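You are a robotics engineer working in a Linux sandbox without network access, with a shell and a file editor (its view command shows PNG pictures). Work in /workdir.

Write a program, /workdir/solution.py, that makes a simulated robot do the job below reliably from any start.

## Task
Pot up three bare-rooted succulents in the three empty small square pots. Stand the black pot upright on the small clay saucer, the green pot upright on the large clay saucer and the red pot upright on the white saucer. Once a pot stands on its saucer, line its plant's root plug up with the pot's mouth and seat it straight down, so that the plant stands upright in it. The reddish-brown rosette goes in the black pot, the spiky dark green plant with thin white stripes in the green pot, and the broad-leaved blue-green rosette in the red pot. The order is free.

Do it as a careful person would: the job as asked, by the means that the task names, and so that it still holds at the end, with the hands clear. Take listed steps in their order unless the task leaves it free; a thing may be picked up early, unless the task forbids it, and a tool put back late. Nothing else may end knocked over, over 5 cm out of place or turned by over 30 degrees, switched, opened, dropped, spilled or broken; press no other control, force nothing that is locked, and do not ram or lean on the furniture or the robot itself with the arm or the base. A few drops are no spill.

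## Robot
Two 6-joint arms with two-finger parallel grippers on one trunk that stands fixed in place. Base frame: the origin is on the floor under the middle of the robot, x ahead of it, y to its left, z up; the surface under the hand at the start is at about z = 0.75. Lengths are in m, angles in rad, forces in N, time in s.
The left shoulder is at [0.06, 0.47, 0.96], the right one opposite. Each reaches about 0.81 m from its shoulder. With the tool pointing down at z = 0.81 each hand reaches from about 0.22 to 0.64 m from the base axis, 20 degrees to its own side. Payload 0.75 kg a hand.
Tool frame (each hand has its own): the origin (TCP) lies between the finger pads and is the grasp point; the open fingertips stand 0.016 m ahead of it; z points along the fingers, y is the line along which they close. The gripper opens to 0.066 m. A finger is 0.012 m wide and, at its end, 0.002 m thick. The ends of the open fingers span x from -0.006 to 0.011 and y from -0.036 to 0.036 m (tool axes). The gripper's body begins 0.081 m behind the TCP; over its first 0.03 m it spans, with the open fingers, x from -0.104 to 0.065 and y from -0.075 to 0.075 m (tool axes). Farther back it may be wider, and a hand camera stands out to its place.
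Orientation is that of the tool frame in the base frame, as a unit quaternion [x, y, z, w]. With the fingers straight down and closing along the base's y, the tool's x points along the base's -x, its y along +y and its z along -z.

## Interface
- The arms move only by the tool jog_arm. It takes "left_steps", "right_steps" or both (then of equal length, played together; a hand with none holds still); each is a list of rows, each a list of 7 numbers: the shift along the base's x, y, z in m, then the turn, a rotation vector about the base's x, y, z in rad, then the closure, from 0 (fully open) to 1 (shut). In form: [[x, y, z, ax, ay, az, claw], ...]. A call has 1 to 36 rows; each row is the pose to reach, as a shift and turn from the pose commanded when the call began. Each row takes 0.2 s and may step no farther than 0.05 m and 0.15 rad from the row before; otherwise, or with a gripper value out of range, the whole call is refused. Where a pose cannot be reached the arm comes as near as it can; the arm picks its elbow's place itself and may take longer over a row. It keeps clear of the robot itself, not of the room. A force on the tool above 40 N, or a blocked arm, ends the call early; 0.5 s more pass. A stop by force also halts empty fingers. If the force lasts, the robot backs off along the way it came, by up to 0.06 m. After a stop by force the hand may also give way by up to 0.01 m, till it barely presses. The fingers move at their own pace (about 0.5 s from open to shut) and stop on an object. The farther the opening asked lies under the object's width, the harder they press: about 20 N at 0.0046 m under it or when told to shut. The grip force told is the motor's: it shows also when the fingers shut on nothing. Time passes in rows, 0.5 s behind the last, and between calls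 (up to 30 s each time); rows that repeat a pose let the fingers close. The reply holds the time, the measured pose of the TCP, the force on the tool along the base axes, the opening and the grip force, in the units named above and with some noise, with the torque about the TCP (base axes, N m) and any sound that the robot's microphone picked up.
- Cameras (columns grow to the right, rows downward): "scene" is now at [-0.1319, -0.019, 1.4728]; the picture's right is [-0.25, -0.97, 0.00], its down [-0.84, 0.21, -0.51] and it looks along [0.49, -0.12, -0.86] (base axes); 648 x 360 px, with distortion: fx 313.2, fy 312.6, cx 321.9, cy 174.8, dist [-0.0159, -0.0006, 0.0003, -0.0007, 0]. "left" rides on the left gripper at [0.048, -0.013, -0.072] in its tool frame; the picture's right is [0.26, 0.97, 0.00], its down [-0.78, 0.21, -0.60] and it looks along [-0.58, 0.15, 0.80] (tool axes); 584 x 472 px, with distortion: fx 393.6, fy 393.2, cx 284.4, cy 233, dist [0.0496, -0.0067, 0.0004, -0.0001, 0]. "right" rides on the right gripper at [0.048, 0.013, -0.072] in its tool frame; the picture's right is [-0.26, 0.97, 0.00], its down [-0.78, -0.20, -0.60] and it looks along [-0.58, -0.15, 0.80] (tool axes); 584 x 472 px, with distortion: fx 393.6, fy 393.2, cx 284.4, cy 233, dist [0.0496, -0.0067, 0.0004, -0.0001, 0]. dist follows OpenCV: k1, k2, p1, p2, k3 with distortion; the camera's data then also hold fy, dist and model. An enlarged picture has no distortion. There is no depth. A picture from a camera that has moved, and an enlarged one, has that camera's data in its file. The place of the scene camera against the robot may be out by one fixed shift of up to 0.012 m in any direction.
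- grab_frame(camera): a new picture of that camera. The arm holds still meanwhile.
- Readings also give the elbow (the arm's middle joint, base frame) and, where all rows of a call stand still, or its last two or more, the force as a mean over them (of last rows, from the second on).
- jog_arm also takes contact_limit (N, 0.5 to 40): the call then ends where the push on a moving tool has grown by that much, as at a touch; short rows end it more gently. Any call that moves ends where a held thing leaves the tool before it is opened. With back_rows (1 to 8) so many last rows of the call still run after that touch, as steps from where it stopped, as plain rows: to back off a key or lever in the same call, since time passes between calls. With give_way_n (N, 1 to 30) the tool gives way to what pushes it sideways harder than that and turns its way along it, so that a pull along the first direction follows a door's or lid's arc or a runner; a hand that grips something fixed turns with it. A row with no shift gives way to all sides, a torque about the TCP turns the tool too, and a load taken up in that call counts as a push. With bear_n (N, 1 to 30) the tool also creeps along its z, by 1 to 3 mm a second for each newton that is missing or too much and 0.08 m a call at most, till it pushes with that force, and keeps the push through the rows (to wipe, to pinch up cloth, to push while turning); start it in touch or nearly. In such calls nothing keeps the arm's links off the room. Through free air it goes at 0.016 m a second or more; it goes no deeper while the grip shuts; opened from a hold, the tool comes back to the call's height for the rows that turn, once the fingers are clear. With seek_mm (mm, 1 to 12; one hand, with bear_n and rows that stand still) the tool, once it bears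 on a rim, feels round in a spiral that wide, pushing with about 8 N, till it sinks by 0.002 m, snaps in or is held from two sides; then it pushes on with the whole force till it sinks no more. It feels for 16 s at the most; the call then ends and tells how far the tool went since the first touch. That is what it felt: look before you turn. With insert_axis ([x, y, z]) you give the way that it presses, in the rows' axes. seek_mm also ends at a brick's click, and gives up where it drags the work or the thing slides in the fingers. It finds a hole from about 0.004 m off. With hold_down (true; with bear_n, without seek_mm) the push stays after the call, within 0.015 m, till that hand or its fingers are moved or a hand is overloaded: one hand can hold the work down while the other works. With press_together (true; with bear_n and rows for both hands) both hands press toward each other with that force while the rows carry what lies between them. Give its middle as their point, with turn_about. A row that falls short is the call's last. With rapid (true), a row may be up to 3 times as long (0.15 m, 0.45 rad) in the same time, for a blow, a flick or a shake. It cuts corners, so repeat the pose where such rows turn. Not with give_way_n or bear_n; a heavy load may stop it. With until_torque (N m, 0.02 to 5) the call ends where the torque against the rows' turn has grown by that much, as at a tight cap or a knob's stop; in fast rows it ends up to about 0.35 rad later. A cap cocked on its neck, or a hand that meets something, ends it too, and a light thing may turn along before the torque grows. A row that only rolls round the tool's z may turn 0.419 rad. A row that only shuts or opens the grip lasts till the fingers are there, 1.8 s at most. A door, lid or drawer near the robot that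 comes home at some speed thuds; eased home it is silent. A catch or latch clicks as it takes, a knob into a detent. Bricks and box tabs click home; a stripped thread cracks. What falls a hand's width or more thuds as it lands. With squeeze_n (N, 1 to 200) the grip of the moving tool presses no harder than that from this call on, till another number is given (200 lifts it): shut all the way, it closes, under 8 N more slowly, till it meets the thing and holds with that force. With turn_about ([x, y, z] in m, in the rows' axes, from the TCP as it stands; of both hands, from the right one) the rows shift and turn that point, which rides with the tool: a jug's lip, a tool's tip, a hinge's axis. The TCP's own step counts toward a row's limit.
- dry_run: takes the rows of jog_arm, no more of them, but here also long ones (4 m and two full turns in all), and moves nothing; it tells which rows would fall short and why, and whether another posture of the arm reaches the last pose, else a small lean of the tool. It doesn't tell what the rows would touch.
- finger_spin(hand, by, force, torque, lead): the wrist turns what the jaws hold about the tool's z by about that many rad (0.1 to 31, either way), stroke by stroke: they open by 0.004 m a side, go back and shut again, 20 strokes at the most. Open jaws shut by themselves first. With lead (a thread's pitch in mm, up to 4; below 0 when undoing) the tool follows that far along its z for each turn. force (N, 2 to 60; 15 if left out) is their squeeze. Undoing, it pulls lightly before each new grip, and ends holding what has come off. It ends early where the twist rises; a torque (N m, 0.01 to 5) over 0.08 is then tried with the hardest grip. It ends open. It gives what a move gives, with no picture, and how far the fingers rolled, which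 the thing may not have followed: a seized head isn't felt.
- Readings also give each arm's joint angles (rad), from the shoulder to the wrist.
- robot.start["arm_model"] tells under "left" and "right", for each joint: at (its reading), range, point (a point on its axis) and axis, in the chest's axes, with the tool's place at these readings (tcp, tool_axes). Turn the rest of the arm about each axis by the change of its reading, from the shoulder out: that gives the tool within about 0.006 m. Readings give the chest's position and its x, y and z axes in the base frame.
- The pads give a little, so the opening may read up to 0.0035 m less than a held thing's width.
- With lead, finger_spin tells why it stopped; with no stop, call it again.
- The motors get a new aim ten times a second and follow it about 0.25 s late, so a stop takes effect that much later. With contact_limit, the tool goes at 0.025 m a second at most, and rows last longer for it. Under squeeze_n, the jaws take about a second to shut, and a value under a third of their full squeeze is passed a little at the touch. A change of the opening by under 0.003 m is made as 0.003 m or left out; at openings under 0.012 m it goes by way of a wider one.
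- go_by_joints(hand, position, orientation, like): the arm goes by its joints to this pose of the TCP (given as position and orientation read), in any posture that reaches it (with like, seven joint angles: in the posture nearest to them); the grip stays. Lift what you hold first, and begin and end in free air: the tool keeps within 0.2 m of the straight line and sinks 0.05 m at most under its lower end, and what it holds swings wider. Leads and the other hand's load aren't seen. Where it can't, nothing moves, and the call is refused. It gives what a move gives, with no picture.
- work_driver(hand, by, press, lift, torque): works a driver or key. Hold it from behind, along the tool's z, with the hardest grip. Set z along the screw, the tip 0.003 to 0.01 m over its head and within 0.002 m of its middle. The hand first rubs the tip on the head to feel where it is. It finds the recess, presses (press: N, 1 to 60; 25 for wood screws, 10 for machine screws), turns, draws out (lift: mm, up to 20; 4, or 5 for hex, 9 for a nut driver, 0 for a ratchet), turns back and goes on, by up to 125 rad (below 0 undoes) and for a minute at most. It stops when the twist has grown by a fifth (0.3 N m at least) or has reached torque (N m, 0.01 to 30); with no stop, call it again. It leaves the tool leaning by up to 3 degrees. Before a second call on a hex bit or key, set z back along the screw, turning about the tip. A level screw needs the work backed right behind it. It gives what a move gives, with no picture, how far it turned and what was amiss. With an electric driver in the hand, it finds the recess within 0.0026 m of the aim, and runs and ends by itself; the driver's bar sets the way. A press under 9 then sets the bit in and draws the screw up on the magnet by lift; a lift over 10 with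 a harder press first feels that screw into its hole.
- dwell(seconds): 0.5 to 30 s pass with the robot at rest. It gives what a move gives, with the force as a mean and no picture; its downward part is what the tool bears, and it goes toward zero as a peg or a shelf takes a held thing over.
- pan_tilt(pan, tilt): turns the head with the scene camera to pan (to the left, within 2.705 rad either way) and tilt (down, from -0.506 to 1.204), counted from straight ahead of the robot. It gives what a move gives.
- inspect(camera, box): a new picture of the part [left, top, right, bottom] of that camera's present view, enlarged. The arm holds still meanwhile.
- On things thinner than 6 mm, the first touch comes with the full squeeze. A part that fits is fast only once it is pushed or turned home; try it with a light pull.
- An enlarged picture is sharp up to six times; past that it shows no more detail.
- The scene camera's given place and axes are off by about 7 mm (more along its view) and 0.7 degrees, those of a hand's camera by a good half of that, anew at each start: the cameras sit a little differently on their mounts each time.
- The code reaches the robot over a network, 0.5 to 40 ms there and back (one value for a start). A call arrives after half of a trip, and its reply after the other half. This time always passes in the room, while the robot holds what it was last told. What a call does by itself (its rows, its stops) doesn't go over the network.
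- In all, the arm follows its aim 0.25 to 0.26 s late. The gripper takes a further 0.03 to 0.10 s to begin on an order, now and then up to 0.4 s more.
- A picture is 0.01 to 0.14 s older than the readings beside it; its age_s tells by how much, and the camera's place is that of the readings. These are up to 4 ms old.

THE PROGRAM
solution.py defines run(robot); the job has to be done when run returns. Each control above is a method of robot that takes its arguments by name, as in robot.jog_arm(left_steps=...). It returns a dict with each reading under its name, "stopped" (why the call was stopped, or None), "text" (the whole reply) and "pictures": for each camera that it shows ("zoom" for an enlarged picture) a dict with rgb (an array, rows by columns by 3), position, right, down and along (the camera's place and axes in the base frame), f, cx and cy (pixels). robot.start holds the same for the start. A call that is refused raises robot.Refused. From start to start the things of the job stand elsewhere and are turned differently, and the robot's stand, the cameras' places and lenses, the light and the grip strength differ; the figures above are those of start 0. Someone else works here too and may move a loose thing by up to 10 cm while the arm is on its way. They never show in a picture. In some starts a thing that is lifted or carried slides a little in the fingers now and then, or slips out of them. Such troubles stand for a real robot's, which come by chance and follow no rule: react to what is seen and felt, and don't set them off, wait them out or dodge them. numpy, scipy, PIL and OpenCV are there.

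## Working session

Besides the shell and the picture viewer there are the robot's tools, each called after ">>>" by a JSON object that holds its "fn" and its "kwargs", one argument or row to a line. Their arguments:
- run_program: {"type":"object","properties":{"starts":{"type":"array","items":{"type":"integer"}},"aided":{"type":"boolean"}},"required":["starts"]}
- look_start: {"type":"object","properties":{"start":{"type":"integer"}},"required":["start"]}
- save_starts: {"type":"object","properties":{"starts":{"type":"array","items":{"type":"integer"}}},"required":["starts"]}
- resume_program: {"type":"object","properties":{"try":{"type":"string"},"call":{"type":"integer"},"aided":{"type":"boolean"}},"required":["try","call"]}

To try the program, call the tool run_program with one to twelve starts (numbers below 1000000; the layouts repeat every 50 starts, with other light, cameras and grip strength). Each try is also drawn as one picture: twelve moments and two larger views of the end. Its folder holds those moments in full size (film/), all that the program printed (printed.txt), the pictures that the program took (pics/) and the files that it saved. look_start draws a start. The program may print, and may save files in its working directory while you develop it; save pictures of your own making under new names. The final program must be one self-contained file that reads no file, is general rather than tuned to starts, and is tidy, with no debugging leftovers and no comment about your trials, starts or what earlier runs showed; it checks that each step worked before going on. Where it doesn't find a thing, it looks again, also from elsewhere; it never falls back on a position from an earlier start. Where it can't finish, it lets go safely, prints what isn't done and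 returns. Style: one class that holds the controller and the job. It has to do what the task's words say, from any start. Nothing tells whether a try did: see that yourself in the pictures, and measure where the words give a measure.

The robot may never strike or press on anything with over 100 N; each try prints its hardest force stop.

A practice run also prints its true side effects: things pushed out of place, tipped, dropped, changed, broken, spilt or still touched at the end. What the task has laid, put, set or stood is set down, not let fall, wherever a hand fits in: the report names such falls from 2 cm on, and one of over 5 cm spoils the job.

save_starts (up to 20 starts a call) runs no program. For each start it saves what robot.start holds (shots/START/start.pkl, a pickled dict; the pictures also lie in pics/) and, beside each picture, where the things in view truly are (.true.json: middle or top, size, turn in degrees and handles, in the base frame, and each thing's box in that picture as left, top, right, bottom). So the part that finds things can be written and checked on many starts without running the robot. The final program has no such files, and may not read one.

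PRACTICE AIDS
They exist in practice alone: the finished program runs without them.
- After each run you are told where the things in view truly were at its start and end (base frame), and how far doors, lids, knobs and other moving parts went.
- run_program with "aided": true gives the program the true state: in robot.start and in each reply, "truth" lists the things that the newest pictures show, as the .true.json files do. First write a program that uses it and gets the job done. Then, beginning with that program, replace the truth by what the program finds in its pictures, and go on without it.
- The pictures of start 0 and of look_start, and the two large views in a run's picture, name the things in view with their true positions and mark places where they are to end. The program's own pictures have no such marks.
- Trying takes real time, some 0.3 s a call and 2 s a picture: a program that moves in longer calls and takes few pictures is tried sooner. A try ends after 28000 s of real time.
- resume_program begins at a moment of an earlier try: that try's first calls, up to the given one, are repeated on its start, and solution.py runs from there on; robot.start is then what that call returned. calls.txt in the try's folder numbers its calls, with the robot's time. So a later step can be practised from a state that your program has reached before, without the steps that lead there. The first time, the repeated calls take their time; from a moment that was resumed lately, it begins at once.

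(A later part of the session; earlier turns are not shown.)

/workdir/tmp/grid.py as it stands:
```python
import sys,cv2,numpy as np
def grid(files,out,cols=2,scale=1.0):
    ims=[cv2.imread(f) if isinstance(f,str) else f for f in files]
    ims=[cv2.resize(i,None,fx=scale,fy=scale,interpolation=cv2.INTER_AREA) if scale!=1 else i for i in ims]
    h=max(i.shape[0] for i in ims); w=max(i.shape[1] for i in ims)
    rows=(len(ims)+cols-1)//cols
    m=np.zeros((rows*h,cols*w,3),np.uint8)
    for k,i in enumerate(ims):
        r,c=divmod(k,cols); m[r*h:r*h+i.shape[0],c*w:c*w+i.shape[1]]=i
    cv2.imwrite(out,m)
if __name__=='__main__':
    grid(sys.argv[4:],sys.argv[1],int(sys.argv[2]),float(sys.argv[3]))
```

```bash
cd /workdir && cat runs/050_start44/printed.txt; ls runs/050_start44/pics/*.png | xargs -n1 basename | sed 's/.png//' | tr '\n' ' '; echo; ls runs/050_start41/pics/*.png | xargs -n1 basename | sed 's/.png//' | tr '\n' ' '
```

```text
Setback: the right hand is held up
000_left 000_right 000_scene 001_left 002_right 007_scene 008_zoom 009_zoom 010_zoom 011_zoom 012_zoom 013_zoom 014_zoom 015_zoom 016_zoom 017_zoom 018_zoom 019_zoom 023_zoom 024_right 027_right 030_right 032_right 036_right 041_right 043_right 044_zoom 047_right 056_scene 057_zoom 058_zoom 061_zoom 062_right 068_right 071_right 073_right 077_right 081_right 084_right 085_zoom 089_right 092_right 100_scene 101_zoom 102_zoom 106_zoom 107_left 113_left 115_left 121_left 125_left 128_left 132_left 133_zoom 139_left 147_scene 148_zoom 149_zoom 151_zoom 152_left 156_left 158_left 161_left 165_left 168_left 173_left 174_zoom 176_left 178_left 185_scene 186_zoom 187_zoom 190_zoom 191_right 194_right 196_right 198_right 201_right 205_right 209_right 210_zoom 219_right 228_scene 229_zoom 230_zoom 232_zoom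 233_right 235_right 237_right 239_right 243_right 246_right 250_right 251_zoom 257_right 265_scene 266_zoom 267_zoom 270_zoom 271_right 273_right 275_right 278_right 281_right 284_right 287_right 288_zoom 294_right 296_right 304_scene 305_zoom 306_zoom 
000_left 000_right 000_scene 001_left 002_right 007_scene 008_zoom 009_zoom 010_zoom 011_zoom 012_zoom 013_zoom 014_zoom 015_zoom 016_zoom 019_zoom 020_right 025_scene 026_zoom 027_zoom 028_zoom 029_zoom 032_zoom 033_right 035_right 038_right 040_right 044_right 048_right 050_right 051_zoom 057_right 066_scene 067_zoom 068_zoom 071_zoom 072_left 077_left 079_left 083_left 087_left 092_left 097_left 098_zoom 100_left 108_scene 109_zoom 110_zoom 114_zoom 115_left 118_left 121_left 123_left 127_left 130_left 135_left 136_zoom 139_left 143_left 150_scene 151_zoom 152_zoom 154_zoom 155_right 161_right 165_right 168_right 171_right 175_right 179_right 180_zoom 182_right 184_right 191_scene 192_zoom 193_zoom 197_zoom 198_left 201_left 206_left 210_left 214_left 217_left 219_left 220_zoom 226_left 234_scene 235_zoom 236_zoom 239_zoom 240_left 242_left 245_left 247_left 250_left 253_left 257_left 258_zoom 260_left 262_left 270_scene 271_zoom 272_zoom 
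```

```bash
cd /workdir && export OMP_NUM_THREADS=1 && P=runs/050_start44/pics && python3 tmp/grid.py tmp/g44.png 4 0.62 $P/198_right.png $P/201_right.png $P/205_right.png $P/209_right.png $P/219_right.png $P/210_zoom.png $P/229_zoom.png $P/230_zoom.png $P/232_zoom.png $P/251_zoom.png $P/266_zoom.png $P/306_zoom.png; python3 - <<'E'
import glob,cv2,numpy as np
ims=[]
for d in sorted(glob.glob('/workdir/runs/05[01]_start4*')):
    f=sorted(glob.glob(d+'/pics/*_scene.png'))[-1]
    im=cv2.resize(cv2.imread(f)[95:215,170:490],None,fx=2.4,fy=2.4,interpolation=cv2.INTER_CUBIC); cv2.putText(im,d[-2:],(6,24),0,.8,(0,255,255),2); ims.append(im)
cv2.imwrite('/workdir/tmp/ends.png',np.vstack([np.hstack(ims[i:i+2]) for i in range(0,10,2)]))
E
sed -n 160,200p runs/050_start44/calls.txt | tr '\n' ';'
```

```text
160 253.9 s jog_arm;161 254.0 s inspect;162 254.1 s grab_frame;163 257.4 s jog_arm;164 257.4 s grab_frame;165 259.4 s jog_arm;166 259.5 s grab_frame;167 262.3 s jog_arm;168 262.4 s grab_frame;169 265.8 s jog_arm;170 267.6 s jog_arm;171 267.6 s grab_frame;172 270.2 s jog_arm;173 274.6 s jog_arm;174 274.6 s grab_frame;175 276.8 s jog_arm;176 279.0 s jog_arm;177 280.5 s jog_arm;178 280.6 s grab_frame;179 281.1 s inspect;180 283.0 s jog_arm;181 284.6 s jog_arm;182 286.1 s jog_arm;183 287.7 s jog_arm;184 289.5 s jog_arm;185 293.9 s jog_arm;186 295.7 s jog_arm;187 295.7 s grab_frame;188 298.2 s jog_arm;189 299.9 s jog_arm;190 302.3 s jog_arm;191 304.7 s jog_arm;192 306.6 s jog_arm;193 313.2 s jog_arm;194 314.7 s jog_arm;195 314.7 s grab_frame;196 314.9 s inspect;197 315.3 s inspect;198 321.6 s jog_arm;199 321.6 s inspect;200 321.8 s grab_frame;
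```

View /workdir/tmp/g44.png

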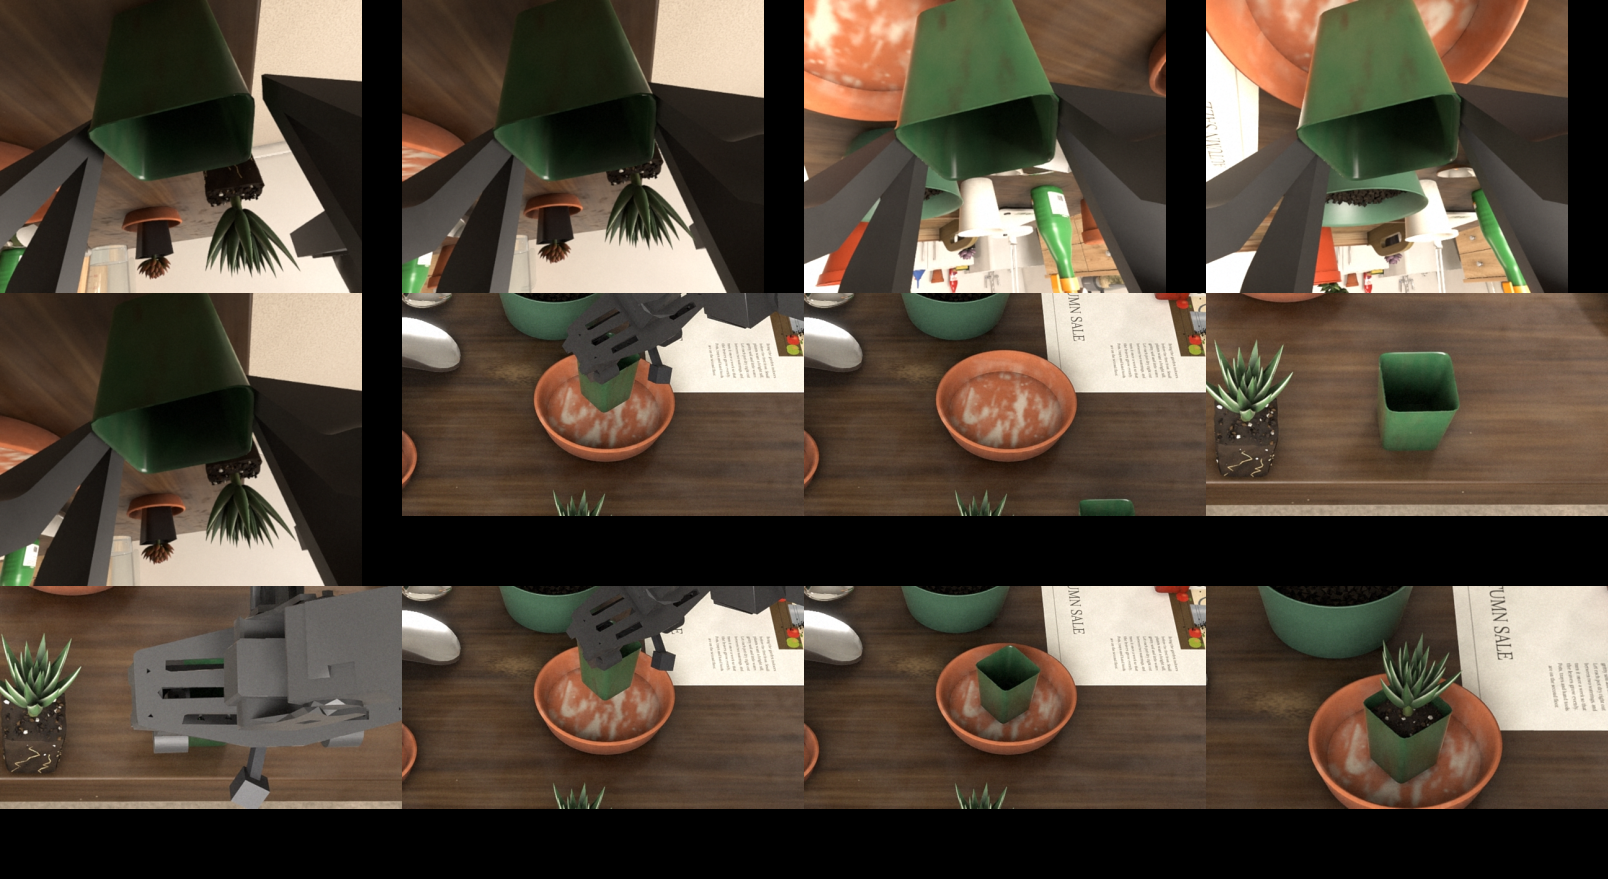

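View /workdir/tmp/ends.png

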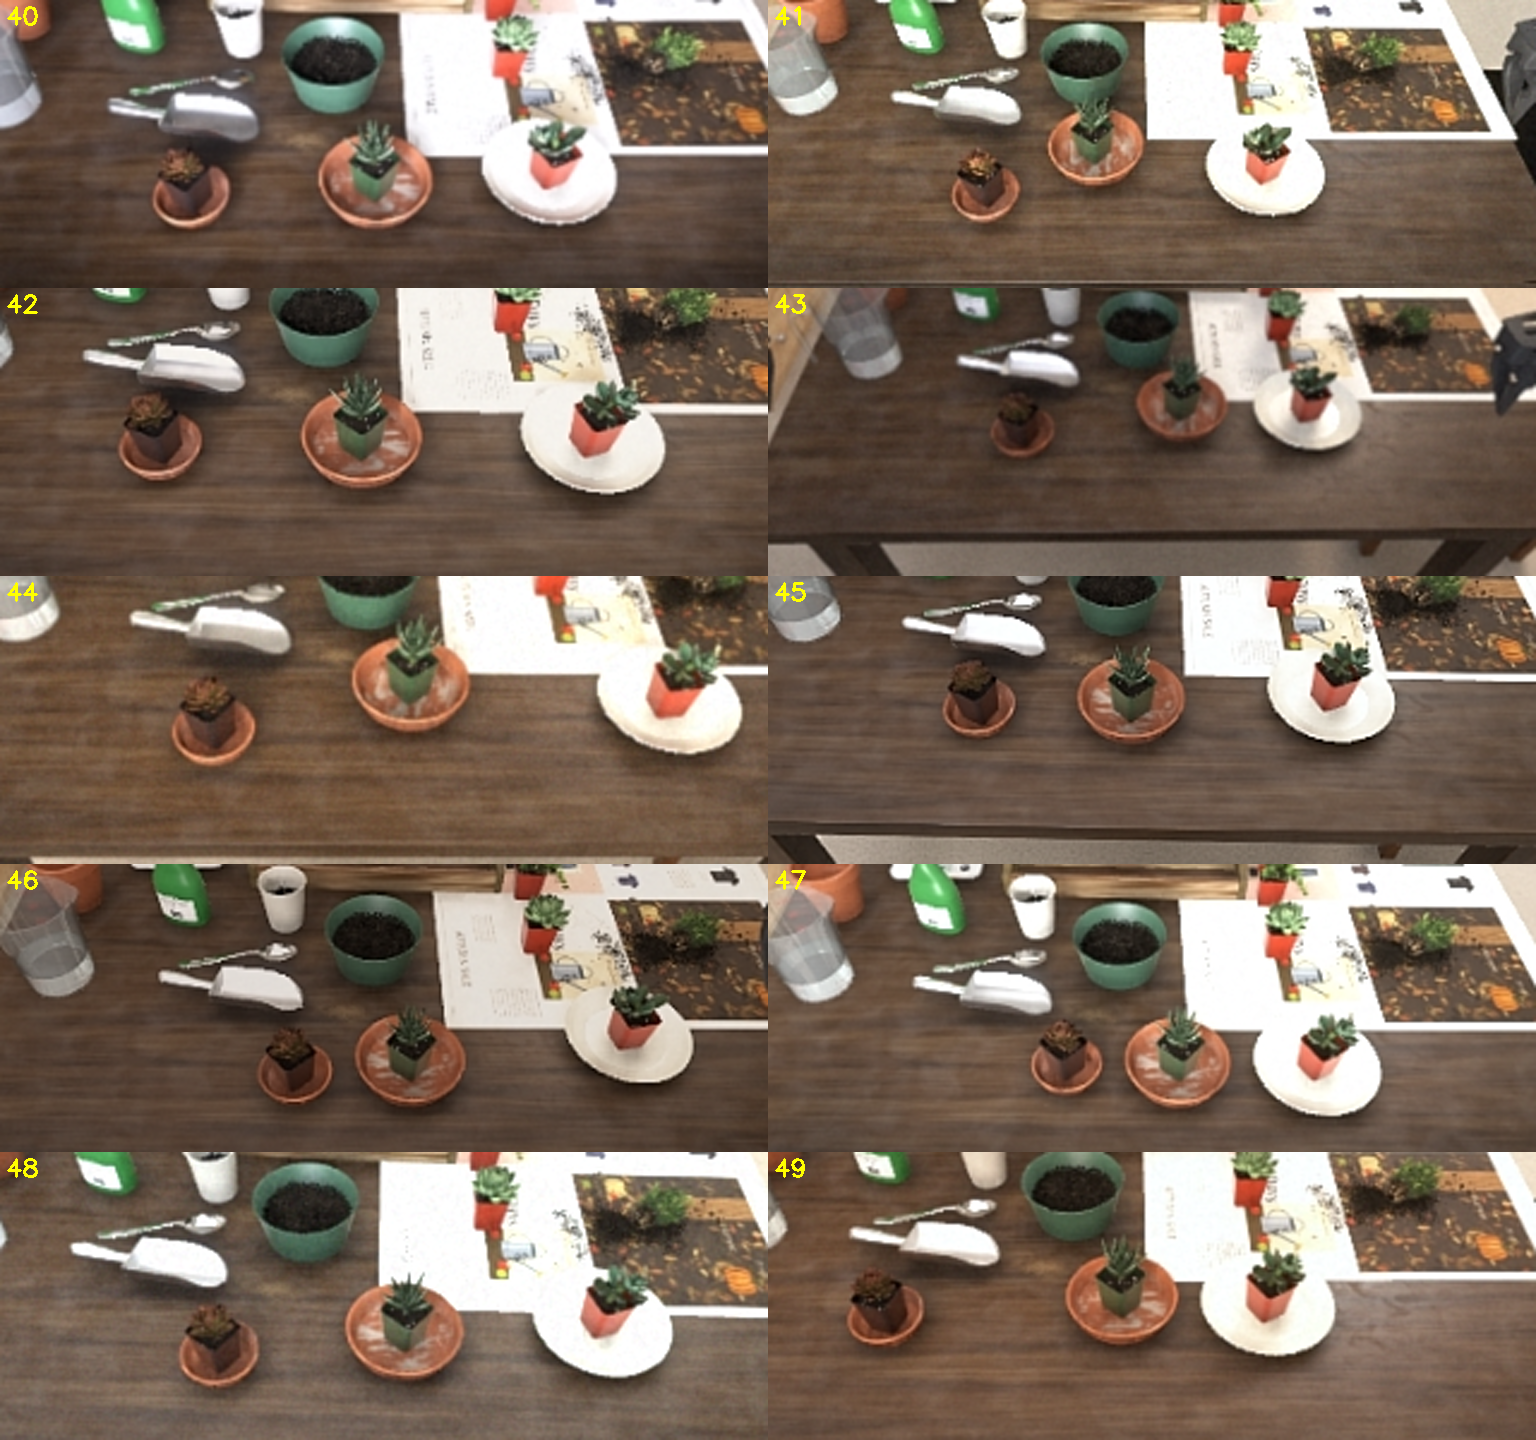

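```bash
cd /workdir && export OMP_NUM_THREADS=1 && cmp solution.py runs/051_start49/solution.py && cmp solution.py runs/050_start40/solution.py && echo same; python3 tmp/grid.py tmp/g41.png 2 1.0 runs/050_start41/pics/007_scene.png runs/050_start41/pics/025_scene.png; grep -c "" solution.py; grep -n -i "pickle\|truth\|imwrite\|open(" solution.py
```

```text
same
1254
```

View /workdir/tmp/g41.png

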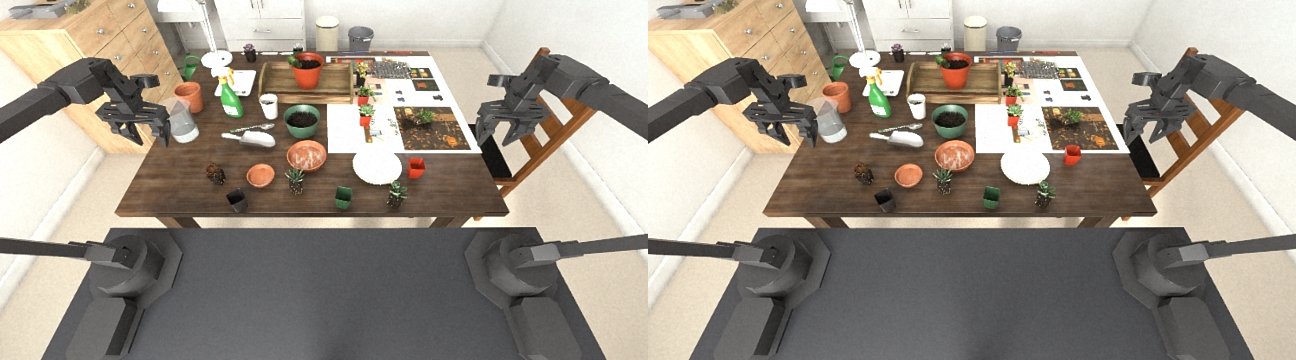

